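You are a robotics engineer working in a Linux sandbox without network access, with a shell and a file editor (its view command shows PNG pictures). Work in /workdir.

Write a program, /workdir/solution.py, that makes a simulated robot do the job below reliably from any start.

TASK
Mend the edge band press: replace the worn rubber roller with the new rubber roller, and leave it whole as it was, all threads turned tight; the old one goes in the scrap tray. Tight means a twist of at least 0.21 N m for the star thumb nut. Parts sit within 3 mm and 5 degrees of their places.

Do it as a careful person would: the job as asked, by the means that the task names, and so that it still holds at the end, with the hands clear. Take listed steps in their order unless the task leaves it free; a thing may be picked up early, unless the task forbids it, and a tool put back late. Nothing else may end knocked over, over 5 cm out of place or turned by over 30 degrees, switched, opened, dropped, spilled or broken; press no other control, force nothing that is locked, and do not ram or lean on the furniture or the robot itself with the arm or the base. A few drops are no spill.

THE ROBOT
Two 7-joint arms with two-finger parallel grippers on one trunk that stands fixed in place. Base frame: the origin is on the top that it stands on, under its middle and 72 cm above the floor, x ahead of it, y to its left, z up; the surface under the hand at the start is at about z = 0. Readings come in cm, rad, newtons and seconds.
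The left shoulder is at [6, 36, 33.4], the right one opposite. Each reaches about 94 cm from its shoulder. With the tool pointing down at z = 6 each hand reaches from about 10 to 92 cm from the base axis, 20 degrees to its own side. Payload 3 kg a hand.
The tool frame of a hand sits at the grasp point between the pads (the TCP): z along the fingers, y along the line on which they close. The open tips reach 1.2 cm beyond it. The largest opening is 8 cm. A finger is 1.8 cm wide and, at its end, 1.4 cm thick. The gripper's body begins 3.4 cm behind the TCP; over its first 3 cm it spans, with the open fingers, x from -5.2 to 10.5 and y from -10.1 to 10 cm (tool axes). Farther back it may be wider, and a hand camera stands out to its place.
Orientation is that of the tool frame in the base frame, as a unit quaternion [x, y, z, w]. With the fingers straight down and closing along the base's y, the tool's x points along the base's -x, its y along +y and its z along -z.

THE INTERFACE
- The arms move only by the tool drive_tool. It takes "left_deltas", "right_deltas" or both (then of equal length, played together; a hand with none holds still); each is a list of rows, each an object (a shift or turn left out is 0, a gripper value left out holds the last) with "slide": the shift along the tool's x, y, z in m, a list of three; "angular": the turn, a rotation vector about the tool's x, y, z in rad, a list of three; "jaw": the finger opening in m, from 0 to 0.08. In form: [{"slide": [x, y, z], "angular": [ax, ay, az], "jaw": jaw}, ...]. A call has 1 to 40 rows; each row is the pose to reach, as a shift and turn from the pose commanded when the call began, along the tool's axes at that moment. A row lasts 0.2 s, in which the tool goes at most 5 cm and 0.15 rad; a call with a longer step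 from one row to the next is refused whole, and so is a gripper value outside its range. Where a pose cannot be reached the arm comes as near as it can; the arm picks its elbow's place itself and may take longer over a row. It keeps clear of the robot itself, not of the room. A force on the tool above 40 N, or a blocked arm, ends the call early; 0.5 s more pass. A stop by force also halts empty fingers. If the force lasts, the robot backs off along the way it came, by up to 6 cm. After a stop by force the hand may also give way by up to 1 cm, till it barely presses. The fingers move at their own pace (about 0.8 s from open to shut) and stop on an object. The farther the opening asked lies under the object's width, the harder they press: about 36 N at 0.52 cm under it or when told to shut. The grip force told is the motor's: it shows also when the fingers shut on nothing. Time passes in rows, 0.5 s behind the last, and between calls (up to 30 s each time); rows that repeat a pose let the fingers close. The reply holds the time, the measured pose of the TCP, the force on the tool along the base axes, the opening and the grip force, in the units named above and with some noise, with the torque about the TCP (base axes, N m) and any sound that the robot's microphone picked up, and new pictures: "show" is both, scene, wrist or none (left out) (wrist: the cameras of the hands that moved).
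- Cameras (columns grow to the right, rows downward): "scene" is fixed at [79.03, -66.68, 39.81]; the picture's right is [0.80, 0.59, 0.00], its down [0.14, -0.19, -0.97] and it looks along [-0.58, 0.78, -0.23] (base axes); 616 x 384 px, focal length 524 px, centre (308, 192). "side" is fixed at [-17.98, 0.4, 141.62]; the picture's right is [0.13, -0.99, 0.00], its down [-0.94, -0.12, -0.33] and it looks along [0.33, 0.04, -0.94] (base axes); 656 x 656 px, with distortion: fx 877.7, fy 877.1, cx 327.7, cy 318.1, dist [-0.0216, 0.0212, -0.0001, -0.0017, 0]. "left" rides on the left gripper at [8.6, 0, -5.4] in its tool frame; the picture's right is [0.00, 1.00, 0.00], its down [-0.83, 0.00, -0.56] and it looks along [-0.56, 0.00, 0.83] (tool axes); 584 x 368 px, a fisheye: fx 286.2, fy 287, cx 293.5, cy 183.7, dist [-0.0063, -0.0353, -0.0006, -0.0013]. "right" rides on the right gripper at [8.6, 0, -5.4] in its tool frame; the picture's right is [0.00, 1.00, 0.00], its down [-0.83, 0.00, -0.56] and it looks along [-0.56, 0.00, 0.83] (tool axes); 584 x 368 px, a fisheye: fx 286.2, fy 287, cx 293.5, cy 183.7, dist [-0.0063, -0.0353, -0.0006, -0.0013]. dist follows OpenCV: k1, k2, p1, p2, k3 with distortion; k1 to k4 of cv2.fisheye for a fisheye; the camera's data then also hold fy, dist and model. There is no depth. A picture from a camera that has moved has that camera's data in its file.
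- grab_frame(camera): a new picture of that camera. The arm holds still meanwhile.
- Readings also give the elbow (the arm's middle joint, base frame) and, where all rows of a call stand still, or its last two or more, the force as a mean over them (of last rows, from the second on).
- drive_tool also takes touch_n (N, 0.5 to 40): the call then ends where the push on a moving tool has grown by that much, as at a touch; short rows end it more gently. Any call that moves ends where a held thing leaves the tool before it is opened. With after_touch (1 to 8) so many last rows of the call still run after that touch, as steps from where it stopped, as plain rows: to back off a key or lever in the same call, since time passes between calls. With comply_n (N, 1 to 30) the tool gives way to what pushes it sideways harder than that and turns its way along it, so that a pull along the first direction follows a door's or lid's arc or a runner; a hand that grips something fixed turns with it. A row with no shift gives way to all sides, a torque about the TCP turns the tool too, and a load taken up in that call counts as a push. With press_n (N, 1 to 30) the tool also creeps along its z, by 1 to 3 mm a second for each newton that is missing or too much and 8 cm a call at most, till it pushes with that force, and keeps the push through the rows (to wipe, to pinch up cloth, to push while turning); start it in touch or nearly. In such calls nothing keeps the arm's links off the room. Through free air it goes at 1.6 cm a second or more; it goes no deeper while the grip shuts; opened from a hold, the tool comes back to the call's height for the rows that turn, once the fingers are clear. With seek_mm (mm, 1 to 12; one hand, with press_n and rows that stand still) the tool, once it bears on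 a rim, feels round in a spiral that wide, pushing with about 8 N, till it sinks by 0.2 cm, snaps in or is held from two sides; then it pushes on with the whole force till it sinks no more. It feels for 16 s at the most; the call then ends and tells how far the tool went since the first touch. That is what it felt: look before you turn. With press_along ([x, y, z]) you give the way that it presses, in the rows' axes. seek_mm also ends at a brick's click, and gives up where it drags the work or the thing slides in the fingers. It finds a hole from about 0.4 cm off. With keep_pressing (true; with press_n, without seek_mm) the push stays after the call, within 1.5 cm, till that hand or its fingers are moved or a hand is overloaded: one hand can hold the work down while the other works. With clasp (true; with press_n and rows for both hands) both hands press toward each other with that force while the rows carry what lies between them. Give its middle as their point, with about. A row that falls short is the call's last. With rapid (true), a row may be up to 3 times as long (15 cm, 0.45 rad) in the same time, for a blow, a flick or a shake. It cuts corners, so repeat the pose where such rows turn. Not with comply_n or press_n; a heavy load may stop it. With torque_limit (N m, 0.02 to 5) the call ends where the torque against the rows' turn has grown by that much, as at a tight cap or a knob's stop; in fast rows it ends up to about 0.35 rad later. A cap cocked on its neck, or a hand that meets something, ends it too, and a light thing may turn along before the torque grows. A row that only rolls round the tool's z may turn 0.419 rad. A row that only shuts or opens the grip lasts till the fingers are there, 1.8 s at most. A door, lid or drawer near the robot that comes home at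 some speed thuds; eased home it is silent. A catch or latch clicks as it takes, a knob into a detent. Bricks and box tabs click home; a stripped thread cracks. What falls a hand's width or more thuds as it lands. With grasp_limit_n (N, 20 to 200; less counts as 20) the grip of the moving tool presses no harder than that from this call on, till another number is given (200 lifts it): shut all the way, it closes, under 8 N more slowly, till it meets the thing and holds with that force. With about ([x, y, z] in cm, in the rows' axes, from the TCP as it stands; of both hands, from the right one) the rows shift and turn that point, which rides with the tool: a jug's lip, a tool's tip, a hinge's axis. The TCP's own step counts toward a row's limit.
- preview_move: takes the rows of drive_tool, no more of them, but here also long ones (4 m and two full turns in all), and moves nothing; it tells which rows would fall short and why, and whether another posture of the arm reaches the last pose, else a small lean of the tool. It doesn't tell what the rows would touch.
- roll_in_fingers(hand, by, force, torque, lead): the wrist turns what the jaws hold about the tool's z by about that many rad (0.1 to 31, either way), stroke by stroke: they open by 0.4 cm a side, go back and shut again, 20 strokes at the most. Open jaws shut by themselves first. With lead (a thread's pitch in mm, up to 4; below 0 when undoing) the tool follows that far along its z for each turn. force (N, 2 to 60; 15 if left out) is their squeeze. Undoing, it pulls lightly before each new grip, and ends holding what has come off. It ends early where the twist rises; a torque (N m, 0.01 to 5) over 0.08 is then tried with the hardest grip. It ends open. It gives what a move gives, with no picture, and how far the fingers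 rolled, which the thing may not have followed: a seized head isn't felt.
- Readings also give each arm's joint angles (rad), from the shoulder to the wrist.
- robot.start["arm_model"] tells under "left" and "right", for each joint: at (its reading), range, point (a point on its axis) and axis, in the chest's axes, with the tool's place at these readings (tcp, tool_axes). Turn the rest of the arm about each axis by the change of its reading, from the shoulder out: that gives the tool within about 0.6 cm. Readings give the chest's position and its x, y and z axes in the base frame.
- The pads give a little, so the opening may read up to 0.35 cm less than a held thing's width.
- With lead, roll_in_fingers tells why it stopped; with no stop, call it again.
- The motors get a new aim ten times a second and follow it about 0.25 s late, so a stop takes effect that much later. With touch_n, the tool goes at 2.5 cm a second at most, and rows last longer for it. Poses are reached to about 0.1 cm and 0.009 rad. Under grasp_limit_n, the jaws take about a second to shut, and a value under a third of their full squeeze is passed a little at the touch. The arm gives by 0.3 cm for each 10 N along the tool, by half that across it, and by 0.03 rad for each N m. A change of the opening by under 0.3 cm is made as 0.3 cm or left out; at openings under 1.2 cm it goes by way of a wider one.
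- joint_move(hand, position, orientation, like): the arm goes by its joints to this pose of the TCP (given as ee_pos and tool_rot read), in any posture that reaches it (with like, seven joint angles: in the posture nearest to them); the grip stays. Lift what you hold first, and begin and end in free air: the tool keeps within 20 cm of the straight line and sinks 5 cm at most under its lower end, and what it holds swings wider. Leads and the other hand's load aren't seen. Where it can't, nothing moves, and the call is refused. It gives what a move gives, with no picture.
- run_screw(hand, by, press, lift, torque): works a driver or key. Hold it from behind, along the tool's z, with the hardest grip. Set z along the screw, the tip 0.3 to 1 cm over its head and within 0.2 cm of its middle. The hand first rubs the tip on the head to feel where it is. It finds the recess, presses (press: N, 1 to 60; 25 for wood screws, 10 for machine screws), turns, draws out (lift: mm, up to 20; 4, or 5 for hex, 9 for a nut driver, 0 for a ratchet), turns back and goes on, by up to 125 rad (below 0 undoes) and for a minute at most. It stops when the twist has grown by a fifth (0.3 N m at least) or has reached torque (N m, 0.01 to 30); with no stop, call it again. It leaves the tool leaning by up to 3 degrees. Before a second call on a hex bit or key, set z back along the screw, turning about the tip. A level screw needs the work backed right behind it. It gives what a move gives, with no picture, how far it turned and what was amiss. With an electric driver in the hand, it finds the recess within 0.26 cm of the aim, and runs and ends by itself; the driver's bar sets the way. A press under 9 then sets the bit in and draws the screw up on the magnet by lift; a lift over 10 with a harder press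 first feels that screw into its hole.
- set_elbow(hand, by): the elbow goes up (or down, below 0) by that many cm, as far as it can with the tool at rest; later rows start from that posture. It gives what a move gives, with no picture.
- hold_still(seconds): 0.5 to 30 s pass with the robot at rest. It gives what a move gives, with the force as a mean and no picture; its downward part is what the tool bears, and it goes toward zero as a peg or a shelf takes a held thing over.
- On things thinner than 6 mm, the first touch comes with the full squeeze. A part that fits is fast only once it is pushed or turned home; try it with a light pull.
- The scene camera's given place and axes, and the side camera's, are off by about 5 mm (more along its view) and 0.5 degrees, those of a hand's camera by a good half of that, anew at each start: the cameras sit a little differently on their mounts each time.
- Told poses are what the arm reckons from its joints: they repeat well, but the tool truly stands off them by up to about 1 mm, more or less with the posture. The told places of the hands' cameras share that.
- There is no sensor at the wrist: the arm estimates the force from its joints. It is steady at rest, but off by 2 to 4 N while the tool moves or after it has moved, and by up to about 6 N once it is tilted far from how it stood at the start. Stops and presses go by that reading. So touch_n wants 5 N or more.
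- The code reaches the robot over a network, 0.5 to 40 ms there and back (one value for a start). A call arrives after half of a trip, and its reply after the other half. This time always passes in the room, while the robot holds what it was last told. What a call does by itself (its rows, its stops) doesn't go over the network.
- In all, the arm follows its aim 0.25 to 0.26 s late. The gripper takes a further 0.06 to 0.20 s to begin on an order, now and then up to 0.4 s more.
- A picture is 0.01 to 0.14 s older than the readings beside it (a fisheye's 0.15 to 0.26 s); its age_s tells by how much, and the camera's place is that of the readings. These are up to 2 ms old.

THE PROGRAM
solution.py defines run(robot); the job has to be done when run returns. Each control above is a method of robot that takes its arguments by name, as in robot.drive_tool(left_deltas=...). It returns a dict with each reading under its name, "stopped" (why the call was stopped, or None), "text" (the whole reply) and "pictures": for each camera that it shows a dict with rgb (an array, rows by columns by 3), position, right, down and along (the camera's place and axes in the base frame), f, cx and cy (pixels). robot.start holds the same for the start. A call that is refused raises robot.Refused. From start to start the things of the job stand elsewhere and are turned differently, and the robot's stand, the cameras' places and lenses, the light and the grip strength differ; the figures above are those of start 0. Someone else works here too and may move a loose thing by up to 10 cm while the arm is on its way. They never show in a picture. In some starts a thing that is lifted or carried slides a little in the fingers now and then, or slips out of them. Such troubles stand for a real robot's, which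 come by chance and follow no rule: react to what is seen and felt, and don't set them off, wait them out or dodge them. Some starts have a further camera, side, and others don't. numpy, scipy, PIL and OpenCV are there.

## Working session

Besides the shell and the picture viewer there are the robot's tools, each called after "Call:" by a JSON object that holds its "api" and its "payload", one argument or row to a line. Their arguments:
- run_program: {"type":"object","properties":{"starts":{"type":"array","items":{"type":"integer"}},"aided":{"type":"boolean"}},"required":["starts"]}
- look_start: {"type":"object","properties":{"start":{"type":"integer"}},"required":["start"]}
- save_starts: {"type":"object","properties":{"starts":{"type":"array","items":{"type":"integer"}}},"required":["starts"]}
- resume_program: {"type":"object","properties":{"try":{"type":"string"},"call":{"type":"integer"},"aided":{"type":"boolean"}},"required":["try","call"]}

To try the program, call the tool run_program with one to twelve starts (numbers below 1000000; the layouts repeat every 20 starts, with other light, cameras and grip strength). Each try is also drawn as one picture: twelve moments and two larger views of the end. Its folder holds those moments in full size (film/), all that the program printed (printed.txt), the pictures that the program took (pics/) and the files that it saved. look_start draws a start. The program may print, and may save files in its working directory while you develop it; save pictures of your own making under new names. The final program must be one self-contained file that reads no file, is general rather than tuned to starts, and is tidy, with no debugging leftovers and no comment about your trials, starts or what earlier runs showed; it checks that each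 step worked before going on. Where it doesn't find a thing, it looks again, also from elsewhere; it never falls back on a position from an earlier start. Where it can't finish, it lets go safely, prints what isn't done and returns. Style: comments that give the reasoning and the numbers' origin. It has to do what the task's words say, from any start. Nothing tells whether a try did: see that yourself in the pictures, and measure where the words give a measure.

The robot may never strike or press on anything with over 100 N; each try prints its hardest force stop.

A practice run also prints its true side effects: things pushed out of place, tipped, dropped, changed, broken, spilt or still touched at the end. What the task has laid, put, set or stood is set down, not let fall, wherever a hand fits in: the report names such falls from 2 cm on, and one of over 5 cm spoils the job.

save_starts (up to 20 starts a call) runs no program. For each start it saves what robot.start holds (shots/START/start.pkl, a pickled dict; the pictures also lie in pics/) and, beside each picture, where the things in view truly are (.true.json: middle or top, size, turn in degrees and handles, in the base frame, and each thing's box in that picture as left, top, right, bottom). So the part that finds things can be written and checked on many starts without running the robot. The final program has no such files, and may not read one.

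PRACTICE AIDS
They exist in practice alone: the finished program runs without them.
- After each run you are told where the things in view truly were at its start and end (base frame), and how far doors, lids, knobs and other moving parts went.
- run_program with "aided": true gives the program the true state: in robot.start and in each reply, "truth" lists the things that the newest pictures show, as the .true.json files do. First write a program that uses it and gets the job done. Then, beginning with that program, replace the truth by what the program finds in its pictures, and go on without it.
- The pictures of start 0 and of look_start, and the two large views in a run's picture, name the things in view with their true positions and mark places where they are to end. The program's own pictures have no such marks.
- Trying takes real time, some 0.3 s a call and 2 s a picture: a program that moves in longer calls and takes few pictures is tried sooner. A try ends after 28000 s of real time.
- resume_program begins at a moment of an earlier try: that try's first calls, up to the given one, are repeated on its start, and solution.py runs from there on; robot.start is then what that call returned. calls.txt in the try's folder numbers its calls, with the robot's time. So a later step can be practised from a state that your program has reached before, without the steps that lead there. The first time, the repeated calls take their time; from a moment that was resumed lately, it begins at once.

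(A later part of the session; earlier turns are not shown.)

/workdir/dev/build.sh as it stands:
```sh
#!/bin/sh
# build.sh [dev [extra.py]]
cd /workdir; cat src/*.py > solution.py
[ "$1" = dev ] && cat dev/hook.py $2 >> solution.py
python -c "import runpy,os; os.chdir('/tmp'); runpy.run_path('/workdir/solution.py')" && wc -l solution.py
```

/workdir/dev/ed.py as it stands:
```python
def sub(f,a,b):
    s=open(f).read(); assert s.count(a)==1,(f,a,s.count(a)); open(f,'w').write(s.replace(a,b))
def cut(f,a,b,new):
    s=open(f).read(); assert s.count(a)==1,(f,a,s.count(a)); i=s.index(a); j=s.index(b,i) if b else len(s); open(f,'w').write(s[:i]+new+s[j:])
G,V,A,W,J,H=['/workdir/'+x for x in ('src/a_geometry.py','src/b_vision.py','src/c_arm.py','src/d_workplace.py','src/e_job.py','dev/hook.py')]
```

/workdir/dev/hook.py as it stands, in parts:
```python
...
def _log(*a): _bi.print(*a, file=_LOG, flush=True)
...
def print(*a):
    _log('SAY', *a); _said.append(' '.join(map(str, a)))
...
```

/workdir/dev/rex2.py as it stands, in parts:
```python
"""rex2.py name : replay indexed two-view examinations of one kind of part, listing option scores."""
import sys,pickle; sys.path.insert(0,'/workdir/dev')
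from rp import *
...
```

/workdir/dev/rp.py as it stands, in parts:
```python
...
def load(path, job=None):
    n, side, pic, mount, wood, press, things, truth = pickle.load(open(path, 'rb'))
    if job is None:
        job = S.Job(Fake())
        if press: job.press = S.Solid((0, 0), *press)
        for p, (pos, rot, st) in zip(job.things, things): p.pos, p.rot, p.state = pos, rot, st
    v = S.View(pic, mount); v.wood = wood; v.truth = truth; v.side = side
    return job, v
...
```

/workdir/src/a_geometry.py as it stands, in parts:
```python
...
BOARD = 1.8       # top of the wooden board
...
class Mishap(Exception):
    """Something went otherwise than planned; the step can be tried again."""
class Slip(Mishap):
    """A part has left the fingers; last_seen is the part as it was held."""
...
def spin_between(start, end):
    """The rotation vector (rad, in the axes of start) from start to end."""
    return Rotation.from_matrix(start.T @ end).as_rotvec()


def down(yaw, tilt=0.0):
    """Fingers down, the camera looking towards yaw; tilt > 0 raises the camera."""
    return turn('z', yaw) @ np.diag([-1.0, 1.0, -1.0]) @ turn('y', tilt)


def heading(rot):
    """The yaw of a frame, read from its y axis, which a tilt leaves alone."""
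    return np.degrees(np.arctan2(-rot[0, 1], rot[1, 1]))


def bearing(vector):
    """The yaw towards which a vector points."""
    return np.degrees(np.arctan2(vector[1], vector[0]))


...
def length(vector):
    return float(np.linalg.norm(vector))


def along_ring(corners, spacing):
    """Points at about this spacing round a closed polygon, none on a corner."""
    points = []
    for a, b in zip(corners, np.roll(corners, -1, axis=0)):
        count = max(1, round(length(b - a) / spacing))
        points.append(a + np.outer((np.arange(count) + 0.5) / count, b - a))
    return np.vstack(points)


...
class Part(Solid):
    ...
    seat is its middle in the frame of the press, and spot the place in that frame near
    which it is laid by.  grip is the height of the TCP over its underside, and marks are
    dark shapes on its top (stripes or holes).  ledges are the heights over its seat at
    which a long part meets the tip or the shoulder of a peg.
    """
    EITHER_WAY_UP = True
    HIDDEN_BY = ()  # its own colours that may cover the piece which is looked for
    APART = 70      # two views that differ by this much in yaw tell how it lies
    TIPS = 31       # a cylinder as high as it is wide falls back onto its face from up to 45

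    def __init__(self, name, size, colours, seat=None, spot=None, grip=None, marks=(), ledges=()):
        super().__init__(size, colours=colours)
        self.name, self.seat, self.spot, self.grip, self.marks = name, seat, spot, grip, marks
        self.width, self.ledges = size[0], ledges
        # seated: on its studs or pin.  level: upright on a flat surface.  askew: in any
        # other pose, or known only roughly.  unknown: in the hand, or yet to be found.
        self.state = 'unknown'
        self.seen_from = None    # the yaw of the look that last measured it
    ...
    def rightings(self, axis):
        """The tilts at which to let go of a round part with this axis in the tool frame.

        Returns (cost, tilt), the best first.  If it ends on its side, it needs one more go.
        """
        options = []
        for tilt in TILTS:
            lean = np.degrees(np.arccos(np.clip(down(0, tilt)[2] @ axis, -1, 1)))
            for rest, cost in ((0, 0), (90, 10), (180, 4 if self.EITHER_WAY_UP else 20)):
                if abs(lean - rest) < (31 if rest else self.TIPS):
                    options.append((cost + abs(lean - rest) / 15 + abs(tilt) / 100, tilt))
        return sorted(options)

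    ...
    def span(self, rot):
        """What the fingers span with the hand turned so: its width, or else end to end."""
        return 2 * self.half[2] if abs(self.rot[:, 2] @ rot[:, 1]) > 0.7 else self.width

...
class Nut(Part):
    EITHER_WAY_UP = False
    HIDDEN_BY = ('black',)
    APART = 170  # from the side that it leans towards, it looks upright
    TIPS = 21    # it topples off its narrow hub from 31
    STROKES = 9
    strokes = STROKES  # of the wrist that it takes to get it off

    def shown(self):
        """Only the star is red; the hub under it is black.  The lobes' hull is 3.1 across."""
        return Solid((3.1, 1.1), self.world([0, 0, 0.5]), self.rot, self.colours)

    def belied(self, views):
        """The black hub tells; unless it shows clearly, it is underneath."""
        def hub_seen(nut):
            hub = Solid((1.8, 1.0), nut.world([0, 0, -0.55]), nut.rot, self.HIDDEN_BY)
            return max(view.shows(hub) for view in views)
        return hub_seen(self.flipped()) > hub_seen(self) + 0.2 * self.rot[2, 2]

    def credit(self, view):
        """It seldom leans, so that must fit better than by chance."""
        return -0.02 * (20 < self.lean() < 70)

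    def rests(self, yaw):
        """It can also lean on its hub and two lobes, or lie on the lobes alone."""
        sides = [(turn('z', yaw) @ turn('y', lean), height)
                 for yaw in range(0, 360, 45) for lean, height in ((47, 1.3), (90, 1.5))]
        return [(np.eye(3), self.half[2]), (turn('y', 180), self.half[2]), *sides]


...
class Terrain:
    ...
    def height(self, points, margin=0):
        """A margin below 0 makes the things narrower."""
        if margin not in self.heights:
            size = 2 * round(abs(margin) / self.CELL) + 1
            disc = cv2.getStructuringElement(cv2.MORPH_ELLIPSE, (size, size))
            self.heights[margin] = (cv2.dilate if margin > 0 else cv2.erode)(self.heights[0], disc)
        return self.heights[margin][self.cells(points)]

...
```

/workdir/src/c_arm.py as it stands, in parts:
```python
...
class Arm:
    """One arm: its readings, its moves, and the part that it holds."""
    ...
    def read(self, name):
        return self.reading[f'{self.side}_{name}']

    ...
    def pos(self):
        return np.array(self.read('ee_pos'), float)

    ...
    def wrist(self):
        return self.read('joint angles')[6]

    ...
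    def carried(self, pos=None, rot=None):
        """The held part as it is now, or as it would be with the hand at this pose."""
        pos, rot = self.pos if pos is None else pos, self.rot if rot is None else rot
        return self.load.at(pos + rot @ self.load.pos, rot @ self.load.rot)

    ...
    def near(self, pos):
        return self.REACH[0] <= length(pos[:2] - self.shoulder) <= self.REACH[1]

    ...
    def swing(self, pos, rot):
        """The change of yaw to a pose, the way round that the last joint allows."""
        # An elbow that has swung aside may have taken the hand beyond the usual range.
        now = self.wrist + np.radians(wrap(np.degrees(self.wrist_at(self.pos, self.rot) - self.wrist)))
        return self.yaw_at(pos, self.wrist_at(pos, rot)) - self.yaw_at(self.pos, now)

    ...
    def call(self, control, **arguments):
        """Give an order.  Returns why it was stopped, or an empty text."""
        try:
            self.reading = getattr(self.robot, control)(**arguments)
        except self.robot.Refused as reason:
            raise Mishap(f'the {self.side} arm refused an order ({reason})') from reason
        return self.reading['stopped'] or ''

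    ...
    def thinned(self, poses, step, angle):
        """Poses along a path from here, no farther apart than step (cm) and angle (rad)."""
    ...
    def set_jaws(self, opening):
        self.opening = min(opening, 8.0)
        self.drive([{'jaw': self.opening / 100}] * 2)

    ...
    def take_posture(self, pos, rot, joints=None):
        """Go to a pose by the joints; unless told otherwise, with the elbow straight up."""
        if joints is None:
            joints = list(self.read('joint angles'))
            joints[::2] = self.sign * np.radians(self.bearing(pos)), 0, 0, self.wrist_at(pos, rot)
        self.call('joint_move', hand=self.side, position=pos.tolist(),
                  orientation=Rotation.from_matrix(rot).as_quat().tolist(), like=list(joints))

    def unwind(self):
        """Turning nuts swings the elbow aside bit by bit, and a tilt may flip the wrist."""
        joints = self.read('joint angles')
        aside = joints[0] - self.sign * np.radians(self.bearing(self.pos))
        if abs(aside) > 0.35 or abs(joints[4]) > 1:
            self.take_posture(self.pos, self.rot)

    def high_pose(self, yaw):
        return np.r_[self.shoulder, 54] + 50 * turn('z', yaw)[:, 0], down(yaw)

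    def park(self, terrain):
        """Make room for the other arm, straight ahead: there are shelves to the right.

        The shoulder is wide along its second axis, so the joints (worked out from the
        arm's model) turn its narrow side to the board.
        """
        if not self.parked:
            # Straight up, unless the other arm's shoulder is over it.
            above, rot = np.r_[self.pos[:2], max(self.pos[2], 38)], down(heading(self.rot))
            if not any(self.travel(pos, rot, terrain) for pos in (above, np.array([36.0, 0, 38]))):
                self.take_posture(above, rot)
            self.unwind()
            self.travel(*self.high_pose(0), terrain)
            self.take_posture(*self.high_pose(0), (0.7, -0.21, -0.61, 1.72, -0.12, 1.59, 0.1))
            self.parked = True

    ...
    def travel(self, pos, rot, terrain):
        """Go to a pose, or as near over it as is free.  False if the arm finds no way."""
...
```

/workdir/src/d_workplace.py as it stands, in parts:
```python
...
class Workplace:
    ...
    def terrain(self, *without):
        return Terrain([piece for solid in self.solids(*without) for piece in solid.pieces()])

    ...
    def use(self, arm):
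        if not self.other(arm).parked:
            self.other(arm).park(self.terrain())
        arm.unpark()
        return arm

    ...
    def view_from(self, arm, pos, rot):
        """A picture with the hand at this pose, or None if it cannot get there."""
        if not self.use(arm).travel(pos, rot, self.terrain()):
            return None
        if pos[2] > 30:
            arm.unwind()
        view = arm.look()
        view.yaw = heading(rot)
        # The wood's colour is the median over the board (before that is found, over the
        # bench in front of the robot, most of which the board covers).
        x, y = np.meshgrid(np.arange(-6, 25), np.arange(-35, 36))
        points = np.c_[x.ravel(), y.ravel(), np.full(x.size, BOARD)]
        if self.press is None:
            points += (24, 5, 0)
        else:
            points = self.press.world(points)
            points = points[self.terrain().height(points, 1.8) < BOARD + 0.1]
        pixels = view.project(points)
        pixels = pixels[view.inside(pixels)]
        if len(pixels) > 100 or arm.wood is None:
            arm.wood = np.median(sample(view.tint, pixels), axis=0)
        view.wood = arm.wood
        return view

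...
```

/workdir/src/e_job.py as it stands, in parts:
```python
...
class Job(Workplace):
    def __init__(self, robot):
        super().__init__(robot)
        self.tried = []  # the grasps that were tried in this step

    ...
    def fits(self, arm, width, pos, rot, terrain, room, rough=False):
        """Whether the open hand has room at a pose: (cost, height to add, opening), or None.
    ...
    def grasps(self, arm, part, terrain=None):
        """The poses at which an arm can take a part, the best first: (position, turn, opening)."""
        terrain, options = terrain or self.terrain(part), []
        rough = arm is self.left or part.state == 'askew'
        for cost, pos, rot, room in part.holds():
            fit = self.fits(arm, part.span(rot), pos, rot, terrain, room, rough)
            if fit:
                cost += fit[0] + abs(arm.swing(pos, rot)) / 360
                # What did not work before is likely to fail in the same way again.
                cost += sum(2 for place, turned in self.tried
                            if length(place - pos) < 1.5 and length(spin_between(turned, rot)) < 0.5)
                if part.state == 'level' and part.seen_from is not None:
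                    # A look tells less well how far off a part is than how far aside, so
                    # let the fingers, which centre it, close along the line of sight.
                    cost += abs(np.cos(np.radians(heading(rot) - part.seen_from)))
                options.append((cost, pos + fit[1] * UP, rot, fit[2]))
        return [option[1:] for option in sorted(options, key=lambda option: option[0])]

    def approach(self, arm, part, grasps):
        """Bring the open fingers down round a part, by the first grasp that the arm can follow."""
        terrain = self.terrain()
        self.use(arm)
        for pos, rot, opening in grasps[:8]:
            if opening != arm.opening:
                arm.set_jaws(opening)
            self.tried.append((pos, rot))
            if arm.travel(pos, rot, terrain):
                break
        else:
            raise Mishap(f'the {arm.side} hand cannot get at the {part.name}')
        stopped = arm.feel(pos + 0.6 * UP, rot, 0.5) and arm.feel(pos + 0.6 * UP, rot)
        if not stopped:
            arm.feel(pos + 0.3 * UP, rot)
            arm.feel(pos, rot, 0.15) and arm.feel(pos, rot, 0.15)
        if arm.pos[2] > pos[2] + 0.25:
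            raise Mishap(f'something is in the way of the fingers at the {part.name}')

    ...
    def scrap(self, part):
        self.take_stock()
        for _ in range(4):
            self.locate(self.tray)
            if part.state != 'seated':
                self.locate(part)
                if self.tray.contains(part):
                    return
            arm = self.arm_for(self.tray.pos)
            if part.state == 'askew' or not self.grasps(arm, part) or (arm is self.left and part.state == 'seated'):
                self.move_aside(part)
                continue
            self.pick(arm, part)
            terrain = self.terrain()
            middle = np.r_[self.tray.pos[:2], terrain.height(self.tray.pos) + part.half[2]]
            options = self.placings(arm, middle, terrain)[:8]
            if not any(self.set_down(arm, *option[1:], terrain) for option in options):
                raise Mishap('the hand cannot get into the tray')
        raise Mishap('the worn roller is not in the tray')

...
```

```bash
cd /workdir; awk '/^STEP.*put_on star nut/{on=1} on' runs/027_start77/log.txt | cut -c1-215 | awk '/tilt 110/{on=1} on' | head -50 | grep -v "^BEST"; echo; awk '/^STEP.*put_on star nut/{on=1} on' runs/027_start77/log.txt | cut -c1-215 | head -24
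```

```text
INHAND release star nut [ 0.06  0.01 -0.08] tilt 110
1003 t1551 drive r 2  [34.76, -20.23, 3.77] yaw 80.41 z(0.052 0.338) F [1.4, -0.9, 1.0] gap 4.73 q [2.793, -3.026] el [25, -36, 60]  
1004 t1553 drive r 4  [34.73, -20.22, 7.82] yaw 80.48 z(0.053 0.337) F [1.8, -0.3, -0.7] gap 4.73 q [2.334, -2.965] el [24, -43, 60]  
1006 t1554 drive r 4  [34.96, -18.91, 12.67] yaw 74.88 z(0.013 0.020) F [0.9, -0.9, -0.1] gap 4.73 q [2.85, -3.351] el [23, -34, 62]  
1008 pic right
1010 t1557 drive r 2  [35.28, -21.67, 12.27] yaw 74.89 z(-0.003 0.000) F [-0.9, 0.1, 0.0] gap 4.73 q [2.806, -3.431] el [22, -35, 61]  
1012 pic right
1014 t1562 drive r 20  [35.5, -23.54, 12.33] yaw -60.00 z(-0.000 -0.004) F [0.1, -1.7, -0.8] gap 4.73 q [2.688, -1.07] el [22, -36, 62]  
1016 pic right
EXAM star nut True level [ 34.95 -22.62   2.85] lean 0 yaw -2.87 ('TRUE', [35.1, -22.7, 2.9], 0, -97.0, 'err', array([-0.15,  0.08, -0.05]))
1018 t1577 drive r 7  [34.95, -22.62, 6.63] yaw -19.81 z(0.000 0.002) F [0.0, -1.2, 0.7] gap 4.73 q [2.786, -1.286] el [27, -36, 58]  
1019 t1579 drive r 6 T [34.96, -22.61, 4.1] yaw -20.04 z(0.000 0.002) F [-0.8, 0.3, 2.1] gap 4.73 q [2.857, -1.126] el [29, -36, 57]  
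1020 t1580 drive r 2 T [34.98, -22.69, 3.82] yaw -20.04 z(0.000 0.002) F [-1.4, 0.9, 1.0] gap 4.73 q [2.854, -1.096] el [29, -36, 57]  
1021 t1581 drive r 3 T [34.9, -22.64, 3.45] yaw -20.04 z(-0.001 -0.006) F [-0.6, -0.6, 1.8] gap 4.73 q [2.861, -1.065] el [29, -36, 56]  
1022 t1583 drive r 2  [34.9, -22.64, 3.45] yaw -19.92 z(-0.003 -0.006) F [-0.5, -0.7, 2.0] gap 3.06 q [2.861, -1.065] el [29, -36, 56]  
1023 t1584 drive r 3 T [34.9, -22.63, 4.68] yaw -20.04 z(-0.003 -0.006) F [0.5, -1.8, -1.3] gap 3.06 q [2.805, -1.117] el [29, -37, 57]  
1024 preview row 3: joint 1, 6 at its end (1 is at the shoulder); short by 1.6 cm and 0.175 rad; another posture of the arm
1025 preview row 7: joint 6, 7 at its end (1 is at the shoulder); short by 0.2 cm and 0.122 rad; another posture of the arm
1026 preview row 1: joint 1, 6 at its end (1 is at the shoulder); short by 2.0 cm and 0.017 rad; another posture of the arm
1027 preview row 1: joint 1, 6 at its end (1 is at the shoulder); short by 1.0 cm and 0.017 rad; another posture of the arm
SAY Trying again, as the hand finds no way to the seat of the star nut.
1028 t1586 drive r 7 T [34.86, -22.61, 7.36] yaw -19.92 z(-0.003 -0.008) F [-1.1, 0.9, -0.4] gap 3.06 q [2.723, -1.262] el [27, -38, 58]  
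1030 t1588 drive r 3  [34.83, -19.9, 6.88] yaw -9.98 z(0.006 0.001) F [-0.5, -0.7, 1.8] gap 3.06 q [2.831, -1.36] el [28, -36, 58]  
1031 t1588 drive r 2  [34.82, -19.81, 6.36] yaw -10.10 z(-0.004 0.002) F [2.4, -0.9, -0.5] gap 3.06 q [2.841, -1.351] el [28, -36, 57]  
1032 t1591 drive r 9 T [34.78, -20.02, 3.85] yaw -10.10 z(-0.001 0.010) F [0.7, -0.6, 1.1] gap 3.06 q [2.857, -1.182] el [30, -36, 55]  
1033 t1592 drive r 6 T [34.8, -20.03, 3.47] yaw -10.10 z(0.001 0.010) F [1.5, -1.0, 1.0] gap 3.06 q [2.854, -1.15] el [31, -36, 55] the force on the tool changed by as much as was asked; the c 
1034 pic right
INHAND release star nut [-0.17 -0.04 -0.03] tilt 1
1035 t1594 drive r 2  [34.8, -20.03, 3.47] yaw -10.10 z(0.001 0.010) F [1.3, -1.1, 0.5] gap 4.76 q [2.854, -1.15] el [31, -36, 55]  
1036 t1595 drive r 4  [34.8, -20.0, 6.94] yaw -10.10 z(0.001 0.010) F [0.2, -1.7, 0.4] gap 4.76 q [2.806, -1.374] el [28, -36, 58]  
1037 t1596 drive r 2  [34.8, -20.0, 6.93] yaw -10.10 z(0.001 0.010) F [0.1, -1.6, 0.4] gap 4.76 q [2.806, -1.375] el [28, -36, 58]  
1038 t1597 drive r 2  [34.81, -20.0, 6.94] yaw -10.10 z(0.001 0.010) F [0.1, -1.7, 0.4] gap 4.76 q [2.806, -1.375] el [28, -36, 58]  
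1039 preview row 1: joint 1, 6 at its end (1 is at the shoulder); short by 2.6 cm and 0.035 rad; another posture of the arm
1040 preview row 1: joint 1, 6 at its end (1 is at the shoulder); short by 0.2 cm and 0.262 rad; another posture of the arm
1041 preview row 1: joint 1, 6 at its end (1 is at the shoulder); short by 1.1 cm and 0.017 rad; another posture of the arm
1042 preview row 1: joint 1, 6 at its end (1 is at the shoulder); short by 1.1 cm and 0.017 rad; another posture of the arm
NOVIEW [36.8 -6.9 36. ] 0
1043 preview row 1: joint 1, 6 at its end (1 is at the shoulder); short by 2.6 cm and 0.035 rad; another posture of the arm
1044 preview row 1: joint 1, 6 at its end (1 is at the shoulder); short by 0.2 cm and 0.262 rad; another posture of the arm
1045 preview row 1: joint 1, 6 at its end (1 is at the shoulder); short by 1.1 cm and 0.017 rad; another posture of the arm
1046 preview row 1: joint 1, 6 at its end (1 is at the shoulder); short by 2.0 cm and 0.017 rad; another posture of the arm
NOVIEW [29.8  3.1 36. ] 0
1047 preview row 1: joint 1, 6 at its end (1 is at the shoulder); short by 3.6 cm and 0.052 rad; another posture of the arm
1048 preview row 1: joint 1, 6 at its end (1 is at the shoulder); short by 0.3 cm and 0.279 rad; another posture of the arm
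1049 preview row 1: joint 1, 6 at its end (1 is at the shoulder); short by 3.0 cm and 0.017 rad; another posture of the arm
1050 preview row 1: joint 1, 6 at its end (1 is at the shoulder); short by 3.0 cm and 0.0 rad; another posture of the arm r
NOVIEW [43.8  5.2 36. ] 0
1051 preview row 1: joint 1, 6 at its end (1 is at the shoulder); short by 2.0 cm and 0.035 rad; another posture of the arm
1052 preview row 1: joint 1, 6 at its end (1 is at the shoulder); short by 0.2 cm and 0.244 rad; another posture of the arm

STEP 853 t1297 put_on star nut
855 t1301 drive r 14  [36.86, -6.87, 35.99] yaw 0.09 z(-0.424 0.002) F [-0.4, -1.1, -0.4] gap 6.73 q [0.438, 0.548] el [7, -34, 66]  
857 pic right
859 t1304 drive r 9  [27.72, 3.14, 19.04] yaw -0.00 z(0.000 -0.002) F [1.3, -1.4, 0.8] gap 6.73 q [0.564, 1.025] el [8, -30, 65]  
861 pic right
PRESS [27.787  3.1  ] 0.23 [-0.23 -0.05  0.  ] [ 0.27 -0.25  0.12]
863 t1309 drive r 11  [42.07, -19.91, 12.24] yaw 0.00 z(-0.002 -0.002) F [-1.5, -0.4, -0.3] gap 6.73 q [0.262, 0.421] el [13, -33, 65]  
865 pic right
EXAM star nut True level [ 40.7  -19.81   2.85] lean 0 yaw 2.67 ('TRUE', [40.8, -19.9, 2.9], 0, 65.0, 'err', array([-0.1 ,  0.09, -0.05]))
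866 t1311 drive r 2  [42.05, -19.89, 12.24] yaw 0.00 z(-0.002 -0.002) F [-1.6, -0.4, -0.3] gap 4.73 q [0.262, 0.422] el [13, -33, 65]  
868 t1315 drive r 14  [40.73, -19.83, 6.63] yaw 89.84 z(-0.001 -0.001) F [-0.8, 0.2, -0.7] gap 4.73 q [0.082, -0.955] el [19, -33, 63]  
869 t1316 drive r 6 T [40.7, -19.74, 4.07] yaw 90.16 z(0.001 0.004) F [0.7, -1.1, 1.0] gap 4.73 q [0.157, -0.878] el [22, -32, 62]  
870 t1317 drive r 1 T [40.68, -19.84, 3.88] yaw 90.16 z(0.001 0.004) F [1.7, -1.1, 0.1] gap 4.73 q [0.164, -0.874] el [22, -32, 62]  
871 t1318 drive r 3 T [40.73, -19.75, 3.49] yaw 90.16 z(0.000 -0.006) F [0.5, -0.5, -0.5] gap 4.73 q [0.192, -0.853] el [22, -32, 61]  
872 t1320 drive r 2  [40.73, -19.75, 3.49] yaw 89.68 z(-0.000 -0.006) F [0.8, -0.2, -0.6] gap 3.09 q [0.194, -0.846] el [22, -31, 61]  
873 t1321 drive r 3 T [40.72, -19.82, 4.68] yaw 89.68 z(-0.000 -0.006) F [1.1, 0.6, -1.3] gap 3.09 q [0.15, -0.88] el [21, -32, 62]  
875 t1323 drive r 31  [37.81, -12.7, 7.5] yaw 124.72 z(0.004 -0.002) F [0.1, -1.5, 0.6] gap 2.38 q [0.103, -1.312] el [19, -31, 63] the held thing left the too 
SAY Trying again, as the star nut slipped out of the fingers.
876 t1325 drive r 2  [37.81, -12.69, 7.49] yaw 124.72 z(0.001 -0.003) F [-0.4, -1.3, 0.8] gap 4.39 q [0.103, -1.312] el [19, -31, 63]  
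877 t1326 drive r 2  [37.83, -12.67, 8.76] yaw 124.72 z(0.001 -0.003) F [-0.5, 0.1, 0.0] gap 4.39 q [0.07, -1.375] el [17, -31, 64]  
879 t1330 drive r 19  [36.77, -6.91, 36.01] yaw -0.22 z(-0.422 0.001) F [-0.2, -0.5, -0.5] gap 4.39 q [0.044, 0.492] el [6, -32, 66]  
880 t1332 joint r 0  [36.75, -6.9, 36.03] yaw -0.09 z(-0.422 -0.002) F [-1.0, -1.3, 0.4] gap 4.39 q [0.873, 0.611] el [9, -36, 66] (None, None) 
882 pic right
884 t1337 drive r 14  [38.88, -12.87, 12.25] yaw 89.84 z(0.003 -0.000) F [-0.4, 0.5, 1.2] gap 4.39 q [0.888, -0.956] el [13, -31, 65]  
```

```bash
cd /workdir; awk '/DRAGGED star nut \[24.1/{on=1} on' runs/027_start80/log.txt | cut -c1-215 | head -28
```

```text
DRAGGED star nut [24.1 27.2  3.3] True
835 t1348 drive r 3  [23.44, 28.02, 12.74] yaw 134.97 z(0.002 -0.005) F [0.3, 1.5, 0.5] gap 0.0 q [0.719, -0.71] el [22, -15, 52]  
837 pic right
839 t1354 drive r 22  [25.04, 26.88, 12.79] yaw -14.93 z(0.000 0.002) F [0.9, 0.8, 0.1] gap 0.0 q [1.094, 1.637] el [16, -14, 55]  
841 pic right
BEST 0.95 level
EXAM star nut True askew [24.01 27.4   3.3 ] lean 90 yaw 83.59 ('TRUE', [24.0, 27.4, 3.3], 90, -6.0, 'err', array([ 0.01, -0.  , -0.  ]))
842 t1368 drive r 2  [24.99, 26.9, 12.77] yaw -14.82 z(0.000 0.002) F [0.5, 1.0, 0.4] gap 3.99 q [1.094, 1.635] el [16, -14, 55]  
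843 preview row 5: the arm would meet the other arm; short by 0.5 cm and 0.209 rad; no clear posture reaches the last pose
844 preview row 5: the arm would meet the other arm; short by 1.1 cm and 0.192 rad; no clear posture reaches the last pose
845 preview row 5: the arm is stretched; short by 0.3 cm and 0.122 rad; no clear posture reaches the last pose from here; 
846 preview row 12: the arm would meet the other arm; short by 1.9 cm and 0.0 rad; no clear posture reaches the last pose 
847 preview row 6: the arm would meet the robot's body; short by 3.9 cm and 0.035 rad; no clear posture reaches the last p
848 preview row 6: the arm would meet the robot's body; short by 3.1 cm and 0.0 rad; no clear posture reaches the last pos
849 preview row 6: the arm would meet the robot's body; short by 3.6 cm and 0.052 rad; no clear posture reaches the last p
850 preview row 12: the arm would meet the robot's body; short by 2.3 cm and 0.0 rad; no clear posture reaches the last po
851 preview row 5: the arm would meet the other arm; short by 0.1 cm and 0.052 rad; no clear posture reaches the last pose
852 preview row 6: the arm would meet the other arm; short by 4.7 cm and 0.0 rad; no clear posture reaches the last pose f
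853 preview row 6: the arm would meet the other arm; short by 4.7 cm and 0.087 rad; no clear posture reaches the last pose
854 preview row 13: the arm would meet the robot's body; short by 3.6 cm and 0.0 rad; no clear posture reaches the last po
SAY Trying again, as the right hand cannot get at the star nut.
855 t1370 drive r 2  [24.99, 26.9, 12.77] yaw -14.82 z(0.000 0.002) F [0.6, 1.0, 0.4] gap 4.41 q [1.094, 1.635] el [16, -14, 55]  
857 t1373 drive r 15  [32.05, -1.84, 36.05] yaw -0.00 z(-0.425 0.000) F [-1.5, 0.5, 1.1] gap 4.41 q [0.618, 0.677] el [7, -34, 66]  
859 pic right
861 t1377 drive r 9  [23.06, 8.09, 19.0] yaw 0.23 z(-0.000 0.002) F [0.2, 0.5, -0.6] gap 4.41 q [0.747, 1.201] el [9, -28, 65]  
863 pic right
PRESS [23.049  8.087] 0.153 [-0.33  0.   -0.17] [ 0.43 -0.14  0.12]
865 t1381 drive r 9  [25.03, 27.36, 12.65] yaw 0.23 z(-0.000 0.002) F [0.3, 0.3, 0.5] gap 4.41 q [0.949, 1.459] el [18, -14, 54]  
```

```bash
cd /workdir; awk '/^884 /{on=1} /^1003 /{on=0} on' runs/027_start77/log.txt | grep -E "drive|joint|INHAND" | sed -E 's/ F \[[^]]*\]//; s/the force.*//' | awk '{print}' | cut -c1-130 | awk 'NR%2==1 || /INHAND/' | head -50; python - <<'EOF'
import pickle
s=pickle.load(open('/workdir/shots/0/start.pkl','rb'))
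for j in s['arm_model']['right']['joints'] if 'joints' in s['arm_model']['right'] else []: print(j)
print(list(s['arm_model']['right'].keys()))
EOF
cat dev/fk.py | head -40
```

```text
884 t1337 drive r 14  [38.88, -12.87, 12.25] yaw 89.84 z(0.003 -0.000) gap 4.39 q [0.888, -0.956] el [13, -31, 65]  
892 t1356 drive r 2  [36.78, -13.05, 14.39] yaw -164.94 z(0.004 -0.001) gap 4.39 q [0.852, -2.719] el [10, -34, 66]  
900 t1366 drive r 26  [42.92, -19.89, 12.25] yaw 15.06 z(-0.002 -0.002) gap 4.39 q [0.651, 0.147] el [14, -32, 65]  
908 t1383 drive r 11  [42.79, -20.68, 12.28] yaw 0.23 z(0.000 0.000) gap 4.39 q [0.576, 0.393] el [14, -33, 65]  
915 t1401 drive r 2  [40.6, -20.67, 12.31] yaw -180.00 z(0.000 0.000) gap 6.19 q [0.597, -2.709] el [12, -34, 65]  
918 t1405 drive r 6 T [41.69, -20.77, 3.97] yaw 138.95 z(-0.383 0.329) gap 6.19 q [0.52, -2.822] el [23, -28, 60]  
920 t1406 drive r 2 T [41.72, -20.67, 3.44] yaw 138.96 z(-0.378 0.327) gap 6.19 q [0.518, -2.833] el [24, -28, 60]  
922 t1410 drive r 7 T [41.69, -20.7, 6.11] yaw 138.43 z(-0.375 0.330) gap 3.06 q [0.524, -2.772] el [22, -29, 61]  
925 t1414 drive r 2  [34.92, -19.44, 6.88] yaw 79.45 z(-0.094 -0.488) gap 3.06 q [1.192, -0.417] el [15, -25, 63]  
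927 t1418 drive r 6 T [34.97, -19.45, 3.91] yaw 79.45 z(-0.094 -0.488) gap 3.06 q [1.164, -0.429] el [16, -22, 61] 
INHAND release star nut [ 0.1  -0.03 -0.06] tilt 120
929 t1420 drive r 2  [34.97, -19.45, 3.91] yaw 79.45 z(-0.094 -0.488) gap 4.66 q [1.164, -0.429] el [16, -22, 61]  
932 t1423 drive r 6  [35.12, -18.85, 12.82] yaw 75.30 z(0.002 -0.009) gap 4.66 q [1.07, -0.565] el [10, -38, 66]  
939 t1441 drive r 2  [34.04, -20.49, 12.78] yaw -149.98 z(0.001 0.004) gap 6.15 q [1.381, -2.679] el [12, -45, 64]  
942 t1445 drive r 6 T [34.34, -21.7, 3.92] yaw -164.05 z(-0.480 -0.137) gap 6.15 q [2.517, -2.623] el [26, -42, 58]  
944 t1446 drive r 3 T [34.21, -21.66, 3.38] yaw -163.94 z(-0.478 -0.138) gap 6.15 q [2.51, -2.594] el [27, -43, 58]  
946 t1450 drive r 7 T [34.24, -21.7, 6.09] yaw -163.94 z(-0.478 -0.138) gap 3.06 q [2.409, -2.641] el [24, -43, 59]  
949 t1458 drive r 2  [35.28, -19.73, 6.85] yaw 10.04 z(-0.488 -0.084) gap 3.06 q [2.485, 0.513] el [24, -41, 60]  
951 t1461 drive r 6 T [35.38, -19.81, 3.88] yaw 10.04 z(-0.488 -0.084) gap 3.06 q [2.539, 0.595] el [27, -43, 58] 
INHAND release star nut [ 0.01 -0.01 -0.01] tilt 120
953 t1462 drive r 2  [35.37, -19.81, 3.87] yaw 10.04 z(-0.488 -0.084) gap 4.66 q [2.539, 0.595] el [27, -43, 58]  
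956 t1466 drive r 6  [35.92, -19.72, 12.81] yaw 14.59 z(-0.001 -0.006) gap 4.66 q [1.466, 0.675] el [13, -43, 65]  
963 t1484 drive r 2  [33.87, -20.08, 12.81] yaw -165.05 z(0.004 0.003) gap 6.15 q [1.66, -2.115] el [16, -55, 58]  
966 t1489 drive r 14 T [32.9, -19.88, 3.95] yaw -170.73 z(-0.499 -0.081) gap 6.15 q [2.236, -2.246] el [28, -52, 51]  
968 t1491 drive r 3 T [32.87, -19.88, 3.37] yaw -170.71 z(-0.493 -0.083) gap 6.15 q [2.25, -2.234] el [28, -52, 51]  
970 t1495 drive r 7 T [32.89, -19.9, 6.04] yaw -170.71 z(-0.493 -0.083) gap 3.03 q [2.173, -2.253] el [27, -52, 53]  
973 t1501 drive r 2  [34.92, -19.45, 6.88] yaw 79.87 z(-0.086 -0.490) gap 3.03 q [2.417, 0.124] el [28, -45, 55]  
975 t1505 drive r 6 T [34.91, -19.39, 3.76] yaw 79.87 z(-0.086 -0.490) gap 3.03 q [2.508, 0.171] el [31, -45, 53] 
INHAND release star nut [ 0.15  0.02 -0.13] tilt 120
977 t1506 drive r 2  [34.91, -19.39, 3.76] yaw 79.87 z(-0.086 -0.490) gap 4.73 q [2.508, 0.171] el [31, -45, 53]  
980 t1510 drive r 6  [35.13, -18.82, 12.89] yaw 74.79 z(-0.003 -0.002) gap 4.73 q [1.78, 0.054] el [19, -58, 54]  
988 t1528 drive r 8  [34.52, -21.17, 6.89] yaw -62.10 z(-0.357 0.681) gap 4.73 q [1.728, 1.304] el [18, -63, 48]  
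990 t1530 drive r 1 T [34.5, -21.18, 3.71] yaw -62.13 z(-0.359 0.676) gap 4.73 q [1.822, 1.299] el [20, -63, 46]  
992 t1534 drive r 2  [34.49, -21.33, 3.32] yaw -62.07 z(-0.358 0.678) gap 3.09 q [1.827, 1.286] el [20, -63, 46]  
998 t1545 drive r 39  [34.84, -20.29, 7.31] yaw 79.83 z(0.063 0.333) gap 3.03 q [2.52, -2.398] el [18, -35, 64]  
1000 t1548 drive r 9 T [34.75, -20.19, 4.22] yaw 80.41 z(0.052 0.338) gap 3.03 q [2.772, -2.932] el [24, -36, 61]  
INHAND release star nut [ 0.06  0.01 -0.08] tilt 110
['at', 'range', 'point', 'axis', 'slides', 'tcp', 'tool_axes']
import pickle,numpy as np
from scipy.spatial.transform import Rotation as Ro
from scipy.optimize import least_squares
st=pickle.load(open('/workdir/shots/0/start.pkl','rb'))
def fk(side,q):
    m=st['arm_model'][side]; R=np.eye(3); t=np.zeros(3); pts=[]
    for a,p,ax,qq in zip(m['at'],m['point'],m['axis'],q):
        p=np.array(p); r=Ro.from_rotvec(np.array(ax)/np.linalg.norm(ax)*(qq-a)).as_matrix()
        pts.append(R@p+t); t=R@(p-r@p)+t; R=R@r
    return R@m['tcp']+t+(0,0,33.38), R@np.array(m['tool_axes']).T, np.array(pts)+(0,0,33.38)
if __name__=='__main__':
  np.set_printoptions(precision=2,suppress=True)
  for side,s in (('right',1),('left',-1)):
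    for pos in ((56,-36*s,54),(54,-36*s,52)):
      for q1 in (0.5,0.7):
        def f(x):
            p,R,_=fk(side,[q1,*x]); return np.r_[p-pos,50*Ro.from_matrix(np.diag([-1.,1,-1])@R).as_rotvec()]
        r=least_squares(f,[-0.2,-q1,1.7,0,1.6,0]); print(side,pos,q1,r.x,round(r.cost,4),fk(side,[q1,*r.x])[2][3])
```

```bash
cd /workdir; cat > /tmp/e14.py <<'EOF'
import sys; sys.path.insert(0,'/workdir/dev')
from ed import *
sub(G,'''    TIPS = 31       # a cylinder as high as it is wide falls back onto its face from up to 45
''','''    # Each lean at which it rests, from how far off it safely falls back to that, and the cost.
    # A cylinder as high as it is wide topples from 45 on; on its side it needs one more go.
    LEANS = ((0, 31, 0), (90, 31, 10), (180, 31, 4))
''')
sub(G,'''    TIPS = 21    # it topples off its narrow hub from 31
''','''    # It topples off its narrow hub from 31 on, and off its wide star only from 68 on.
    LEANS = ((0, 21, 0), (47, 26, 10), (90, 21, 10), (180, 70, 20))
''')
sub(G,'''        Returns (cost, tilt), the best first.  If it ends on its side, it needs one more go.
''','''        Returns (cost, tilt), the best first.
''')
sub(G,'''            for rest, cost in ((0, 0), (90, 10), (180, 4 if self.EITHER_WAY_UP else 20)):
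                if abs(lean - rest) < (31 if rest else self.TIPS):
                    options.append((cost + abs(lean - rest) / 15 + abs(tilt) / 100, tilt))
''','''            options += [(cost + abs(lean - rest) / 15 + abs(tilt) / 100, tilt)
                        for rest, safe, cost in self.LEANS if abs(lean - rest) < safe]
''')
cut(A,'''    def unwind(self):''','''    def high_pose''','''    def twist(self):
        """How far (rad) the arm is from having its elbow straight up.

        Turning nuts swings the elbow aside bit by bit, and a tilt may flip the wrist.
        """
        joints = self.read('joint angles')
        return max(abs(joints[0] - self.sign * np.radians(self.bearing(self.pos))), abs(joints[4]) / 3)

    def unwind(self):
        if self.twist() > 0.35:
            self.take_posture(self.pos, self.rot)

    def rise(self, terrain):
        """Go where there is room to unwind: straight up, unless the other shoulder is over it."""
        above, rot = np.r_[self.pos[:2], max(self.pos[2], 38)], down(heading(self.rot))
        if not any(self.travel(pos, rot, terrain) for pos in (above, np.array([36.0, 0, 38]))):
            self.take_posture(above, rot)
        self.unwind()

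''')
cut(A,'''            # Straight up, unless the other arm's shoulder is over it.''','''            self.travel(*self.high_pose(0), terrain)''','''            self.rise(terrain)
''')
sub(W,'''        if not self.use(arm).travel(pos, rot, self.terrain()):
            return None
''','''        terrain = self.terrain()
        if self.use(arm).twist() > 0.8:
            arm.rise(terrain)
        if not arm.travel(pos, rot, terrain):
            return None
''')
sub(W,'''            points = points[self.terrain().height(points, 1.8) < BOARD + 0.1]''','''            points = points[terrain.height(points, 1.8) < BOARD + 0.1]''')
sub(J,'''        self.tried = []  # the grasps that were tried in this step''','''        self.tried = []  # the grasps that were tried in this step, with what that adds to their cost''')
sub(J,'''            fit = self.fits(arm, part.span(rot), pos, rot, terrain, room, rough)
            if fit:
                cost += fit[0] + abs(arm.swing(pos, rot)) / 360
                # What did not work before is likely to fail in the same way again.
                cost += sum(2 for place, turned in self.tried
                            if length(place - pos) < 1.5 and length(spin_between(turned, rot)) < 0.5)
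''','''            # What did not work before is likely to fail in the same way again.
            cost += sum(more for place, turned, more in self.tried
                        if length(place - pos) < 1.5 and length(spin_between(turned, rot)) < near[more > 9])
            fit = cost < np.inf and self.fits(arm, part.span(rot), pos, rot, terrain, room, rough)
            if fit:
                cost += fit[0] + abs(arm.swing(pos, rot)) / 360
''')
EOF
python - <<'EOF'
s=open('/tmp/e14.py').read()
i=s.index("sub(J,'''        self.tried = []"); open('/tmp/e14.py','w').write(s[:i])
EOF
python /tmp/e14.py; grep -n "tried" src/*.py
```

```text
src/a_geometry.py:39:    """Something went otherwise than planned; the step can be tried again."""
src/e_job.py:16:        self.tried = []  # the grasps that were tried in this step
src/e_job.py:45:                cost += sum(2 for place, turned in self.tried
src/e_job.py:61:            self.tried.append((pos, rot))
src/e_job.py:440:    # -- the steps, each of which is tried again after a mishap
src/e_job.py:527:        self.tried.clear()
```

```bash
cd /workdir; cat > /tmp/e15.py <<'EOF'
import sys; sys.path.insert(0,'/workdir/dev')
from ed import *
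sub(J,'''        self.tried = []  # the grasps that were tried in this step
''','''        # The grasps of this step: those that were made, and those that the arm found no way to.
        self.tried, self.barred = [], []
''')
sub(J,'''            if fit:
                cost += fit[0] + abs(arm.swing(pos, rot)) / 360
                # What did not work before is likely to fail in the same way again.
                cost += sum(2 for place, turned in self.tried
                            if length(place - pos) < 1.5 and length(spin_between(turned, rot)) < 0.5)
''','''            if fit and not count_like(self.barred, pos, rot, 3, 0.15):
                cost += fit[0] + abs(arm.swing(pos, rot)) / 360
                # What did not work before is likely to fail in the same way again.
                cost += 2 * count_like(self.tried, pos, rot, 1.5, 0.5)
''')
sub(J,'''        for pos, rot, opening in grasps[:8]:
            if opening != arm.opening:
                arm.set_jaws(opening)
            self.tried.append((pos, rot))
            if arm.travel(pos, rot, terrain):
                break
        else:
            raise Mishap(f'the {arm.side} hand cannot get at the {part.name}')
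''','''        for pos, rot, opening in grasps[:60]:
            if opening != arm.opening:
                arm.set_jaws(opening)
            if arm.travel(pos, rot, terrain):
                break
            self.barred.append((pos, rot))
        else:
            raise Mishap(f'the {arm.side} hand cannot get at the {part.name}')
        self.tried.append((pos, rot))
''')
sub(J,'''        self.tried.clear()
''','''        self.tried, self.barred = [], []
''')
sub(G,'''def along_ring(''','''def count_like(poses, pos, rot, distance, angle):
    """How many of the poses lie within a distance and an angle (rad) of this one."""
    return sum(length(place - pos) < distance and length(spin_between(turned, rot)) < angle
               for place, turned in poses)


def along_ring(''')
sub(J,'''            if part.state == 'askew' or not self.grasps(arm, part) or (arm is self.left and part.state == 'seated'):
''','''            # Only the right camera is true enough for what sits on the press.
            ready = part.state == 'level' or part.state == 'seated' and arm is self.right
            if not (ready and self.grasps(arm, part)):
''')
EOF
python /tmp/e15.py; cat > dev/exp_nut.py <<'EOF'

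# practice: let nuts and spacers fall, from some height, while they are carried
_follow = Arm.follow
def _extra(px, J):
    global _rng
    _rng = np.random.default_rng(int(abs(px.start['right_ee_pos'][0] * 100 + px.start['left_ee_pos'][1] * 1000)) + SEED)
_count = {}
def follow(self, poses, step):
    if self.load and len(poses) > 3 and self.part.name in DROP and _count.get(id(self.part), 0) < MOST and _rng.random() < CHANCE:
        _count[id(self.part)] = _count.get(id(self.part), 0) + 1
        poses = self.thinned(poses, step, 0.13)[:38]
        k = _rng.integers(1, len(poses) + 1)
        rows = self.rows(poses[:k + 2]); rows[max(0, min(k, len(rows)) - 1)]['jaw'] = (self.load.width + 0.6) / 100
        self.call('drive_tool', **{f'{self.side}_deltas': rows + rows[-1:]})
        part, self.load = self.carried(), None
        self.opening = part.width + 0.6
        _log('DROP', part.name, np.round(part.pos, 1))
        raise Slip(self, part)
    return _follow(self, poses, step)
Arm.follow = follow
DROP, MOST, CHANCE, SEED = ('star nut', 'spacer sleeve'), 2, 0.5, 1
EOF
dev/build.sh dev dev/exp_nut.py; dev/st2.sh 027 | cut -c1-200 | grep -v "^put_on star\|^== .*XX" | head -70
```

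```text
2051 solution.py
== 027_start76
take_off star:  D15.4 a
take_off finger:  D14.8 s
take_off spacer:  D11.3 a(77/0)
take_off brass:  <the brass collar slipped out of the fin> s
scrap worn:  <the fingers did not close on the worn r> l l!0.5 l l!0.5 l
put_on new:  D13.3 s D11.6 s
put_on brass:  D12.1 s
put_on spacer:  D16.4 s
put_on spacer:  D15.7 s
put_on finger:  <the finger guard slipped out of the fin> l
inspect:  The press is mended, and the worn roller is in the scrap tray.
== 027_start77
take_off spacer:  D12.5 s
take_off yoke:  D10.7 feel:Ts
put_on new:  D13.5 s D7.3 s
put_on yoke:  D14.8 feel:Ts
put_on spacer:  D15.9 ?(0/90) a ? a a ?!0.6 l
put_on spacer:  D15.3 a a l
put_on finger:  D15.8 s
== 027_start78
take_off star:  D16.2 a(90/0)!0.8
take_off finger:  D15.5 s
take_off spacer:  D12.3 s
take_off yoke:  D13.4 feel:Ts
take_off brass:  D11.8 s
put_on brass:  D12.6 s
put_on yoke:  D15.9 feel:Ts <the yoke slipped out of the fingers.> feel:Ts
put_on spacer:  D15.2 s
inspect:  The press is mended, and the worn roller is in the scrap tray.
== 027_start79
take_off finger:  D12.5 s
take_off yoke:  D <the yoke slipped out of the fingers.> sp:l feel:Ts
take_off brass:  D11.4 sp:l s
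scrap worn:  <the fingers did not close on the worn r> l l l l l
put_on brass:  D11.9 s
inspect:  The press is mended, and the worn roller is in the scrap tray.
== 027_start80
take_off star:  D16.2 l(0/41)!0.8
take_off star:  D15.9 l l
take_off spacer:  D12.9 a(63/0) a(38/0)!0.6
take_off brass:  D11.6 s
put_on brass:  D11.8 s
put_on spacer:  D15.7 a(74/0)!0.6 s
put_on spacer:  D15.5 s
put_on finger:  D15.4 s
== 027_start81
take_off star:  D15.8 a(90/0)!0.9
take_off finger:  D14.6 s
take_off spacer:  D16.1 s
scrap worn:  D11.9 l s l l l l
put_on brass:  D12.8 s
put_on yoke:  D16. feel:Ts
put_on spacer:  D16.1 s
put_on finger:  D15.2 s
inspect:  The press is mended, and the worn roller is in the scrap tray.
```

```bash
cd /workdir; for s in 76 79; do echo == $s; awk '/^STEP.*scrap worn/{on=1} /^STEP.*put_on/{on=0} on' runs/027_start$s/log.txt | grep -v " pic \|^BEST" | sed -e "s/array//; s/'TRUE', //; s/Trying again, as //; s/ el \[[^]]*\]//; s/ q \[[^]]*\]//" | cut -c1-150 | head -22; done; grep -l "did not close on the worn" runs/02[4-7]*/log.txt
```

```text
== 76
STEP 312 t526 scrap worn roller
314 t529 drive r 13  [37.1, 3.24, 35.97] yaw 0.19 z(-0.422 -0.006) F [-1.1, -0.5, -0.4] gap 4.28  
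315 t530 joint r 0  [37.13, 3.22, 35.95] yaw 0.19 z(-0.422 -0.006) F [-1.0, -0.6, -0.5] gap 4.28 (None, None) 
319 t534 drive r 5  [37.12, 3.23, 38.02] yaw 0.34 z(-0.004 0.004) F [-0.6, 0.3, -1.4] gap 4.28  
320 t535 joint r 0  [37.13, 3.19, 37.97] yaw 0.34 z(-0.006 0.002) F [-0.8, 1.6, -0.2] gap 4.28 (None, None) 
322 t539 drive r 17  [55.98, -36.02, 53.99] yaw 0.00 z(0.002 0.002) F [-0.4, 1.3, -1.0] gap 4.28  
323 t540 joint r 0  [55.96, -35.97, 54.02] yaw 0.00 z(0.004 0.002) F [0.1, 1.2, -0.6] gap 4.28 (None, None) 
324 t542 joint l 0  [41.32, 0.6, 53.96] yaw -45.18 z(-0.001 0.007) F [-1.1, 1.3, -0.4] gap 7.99 (None, None) 
326 t546 drive l 17  [29.63, -19.44, 14.72] yaw -0.23 z(-0.000 -0.004) F [-1.3, 0.1, 0.3] gap 7.99  
330 t550 drive l 12  [29.36, -19.5, 14.5] yaw -75.05 z(0.000 -0.003) F [-1.2, 1.0, -0.6] gap 7.99  
EXAM scrap tray True level [ 29.14 -19.31   3.55] lean 0 yaw 179.70 ([28.9, -19.0, 3.6], 0, -90.0, 'err', ([ 0.24, -0.31, -0.05]))
334 t555 drive l 9  [29.31, -19.45, 38.03] yaw -75.05 z(0.000 -0.003) F [-0.1, 0.6, -0.9] gap 7.99  
335 t556 joint l 0  [29.31, -19.45, 38.07] yaw -75.05 z(-0.001 -0.004) F [-1.2, 0.1, -0.4] gap 7.99 (None, None) 
337 t561 drive l 23  [56.02, 35.98, 54.09] yaw -0.11 z(-0.000 -0.002) F [-2.0, 0.8, -1.0] gap 7.99  
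338 t562 joint l 0  [56.01, 35.97, 54.01] yaw -0.11 z(-0.000 -0.002) F [-1.4, 0.3, 0.3] gap 7.99 (None, None) 
339 t565 joint r 0  [41.41, -0.71, 53.97] yaw 44.92 z(0.001 -0.002) F [-0.6, 1.2, 0.1] gap 4.28 (None, None) 
340 t566 drive r 2  [41.41, -0.71, 53.97] yaw 44.92 z(0.001 -0.002) F [-0.4, 1.1, 0.3] gap 5.88  
342 t570 drive r 17  [27.85, 13.22, 12.21] yaw 70.05 z(0.001 -0.002) F [0.2, -0.2, 0.5] gap 5.88  
343 t573 drive r 9 T [28.09, 12.99, 8.21] yaw 70.05 z(-0.001 0.004) F [-1.6, 1.2, 0.7] gap 5.88  
344 t574 drive r 2 T [27.99, 13.01, 7.95] yaw 69.96 z(-0.002 -0.001) F [-0.6, 1.4, 0.3] gap 5.88  
345 t575 drive r 3 T [27.95, 13.11, 7.51] yaw 69.96 z(-0.002 -0.001) F [0.2, 1.4, 0.7] gap 5.88  
346 t576 drive r 2  [27.99, 13.13, 7.52] yaw 69.96 z(-0.002 -0.001) F [-1.8, 1.8, 0.9] gap 4.32  
== 79
STEP 348 t570 scrap worn roller
350 t574 drive r 17  [36.86, 2.96, 36.02] yaw -0.11 z(-0.422 0.000) F [2.3, -0.5, -1.8] gap 4.33  
351 t576 joint r 0  [36.86, 2.95, 36.0] yaw -0.09 z(-0.422 -0.002) F [2.4, -0.5, -1.8] gap 4.33 (None, None) 
355 t580 drive r 11  [50.25, -5.92, 11.91] yaw -0.00 z(-0.002 0.004) F [0.9, 1.1, -0.7] gap 4.33  
EXAM spacer sleeve True level [49.22 -5.96  2.7 ] lean 0 yaw 12.61 ([49.1, -5.9, 2.7], 0, -90.0, 'err', ([ 0.12, -0.06, -0.  ]))
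359 t584 drive r 10  [50.29, -5.9, 37.98] yaw -0.00 z(0.000 -0.004) F [0.7, -0.2, -0.2] gap 4.33  
360 t586 joint r 0  [50.27, -5.9, 37.92] yaw 0.00 z(-0.002 -0.004) F [0.2, 0.6, -0.9] gap 4.33 (None, None) 
362 t589 drive r 13  [55.95, -36.04, 54.11] yaw -0.00 z(0.000 0.000) F [0.7, 0.7, -0.9] gap 4.33  
363 t590 joint r 0  [56.0, -35.99, 54.0] yaw 0.11 z(0.000 -0.002) F [2.1, -0.1, 0.3] gap 4.33 (None, None) 
364 t592 joint l 0  [41.29, 0.63, 53.97] yaw -44.92 z(-0.002 0.001) F [1.5, 0.7, -1.6] gap 5.92 (None, None) 
366 t596 drive l 17  [29.54, -19.3, 14.55] yaw -0.00 z(0.002 0.000) F [1.7, 0.4, -0.7] gap 5.92  
370 t601 drive l 12  [29.31, -19.52, 14.55] yaw -74.56 z(0.000 0.000) F [0.4, 0.8, -0.7] gap 5.92  
EXAM scrap tray True level [ 29.08 -19.2    3.55] lean 0 yaw -0.05 ([28.9, -19.0, 3.6], 0, -90.0, 'err', ([ 0.18, -0.2 , -0.05]))
374 t605 drive l 9  [29.28, -19.52, 38.02] yaw -74.56 z(0.000 0.000) F [0.2, 0.6, 0.0] gap 5.92  
375 t606 joint l 0  [29.25, -19.56, 38.01] yaw -74.56 z(0.000 -0.003) F [1.1, -0.3, -1.0] gap 5.92 (None, None) 
377 t611 drive l 23  [56.0, 36.06, 54.12] yaw -0.11 z(0.000 0.000) F [0.4, 0.5, -1.0] gap 5.92  
378 t612 joint l 0  [55.99, 35.99, 53.98] yaw -0.23 z(0.002 -0.000) F [1.2, 1.0, -0.9] gap 5.92 (None, None) 
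379 t614 joint r 0  [41.25, -0.57, 53.99] yaw 44.77 z(0.002 -0.006) F [1.0, -0.7, 0.0] gap 4.33 (None, None) 
380 t615 drive r 2  [41.35, -0.66, 53.97] yaw 45.03 z(-0.002 -0.001) F [0.2, 0.9, -0.8] gap 5.92  
382 t619 drive r 17  [28.04, 12.98, 12.12] yaw 59.85 z(0.005 -0.004) F [1.3, -1.7, -0.6] gap 5.92  
383 t621 drive r 8 T [28.02, 12.97, 8.21] yaw 60.26 z(-0.005 0.004) F [1.0, 0.9, -0.7] gap 5.92  
384 t622 drive r 2 T [28.01, 12.98, 7.89] yaw 60.10 z(0.003 0.002) F [0.4, -0.1, 0.6] gap 5.92  
runs/027_start76/log.txt
runs/027_start79/log.txt
```

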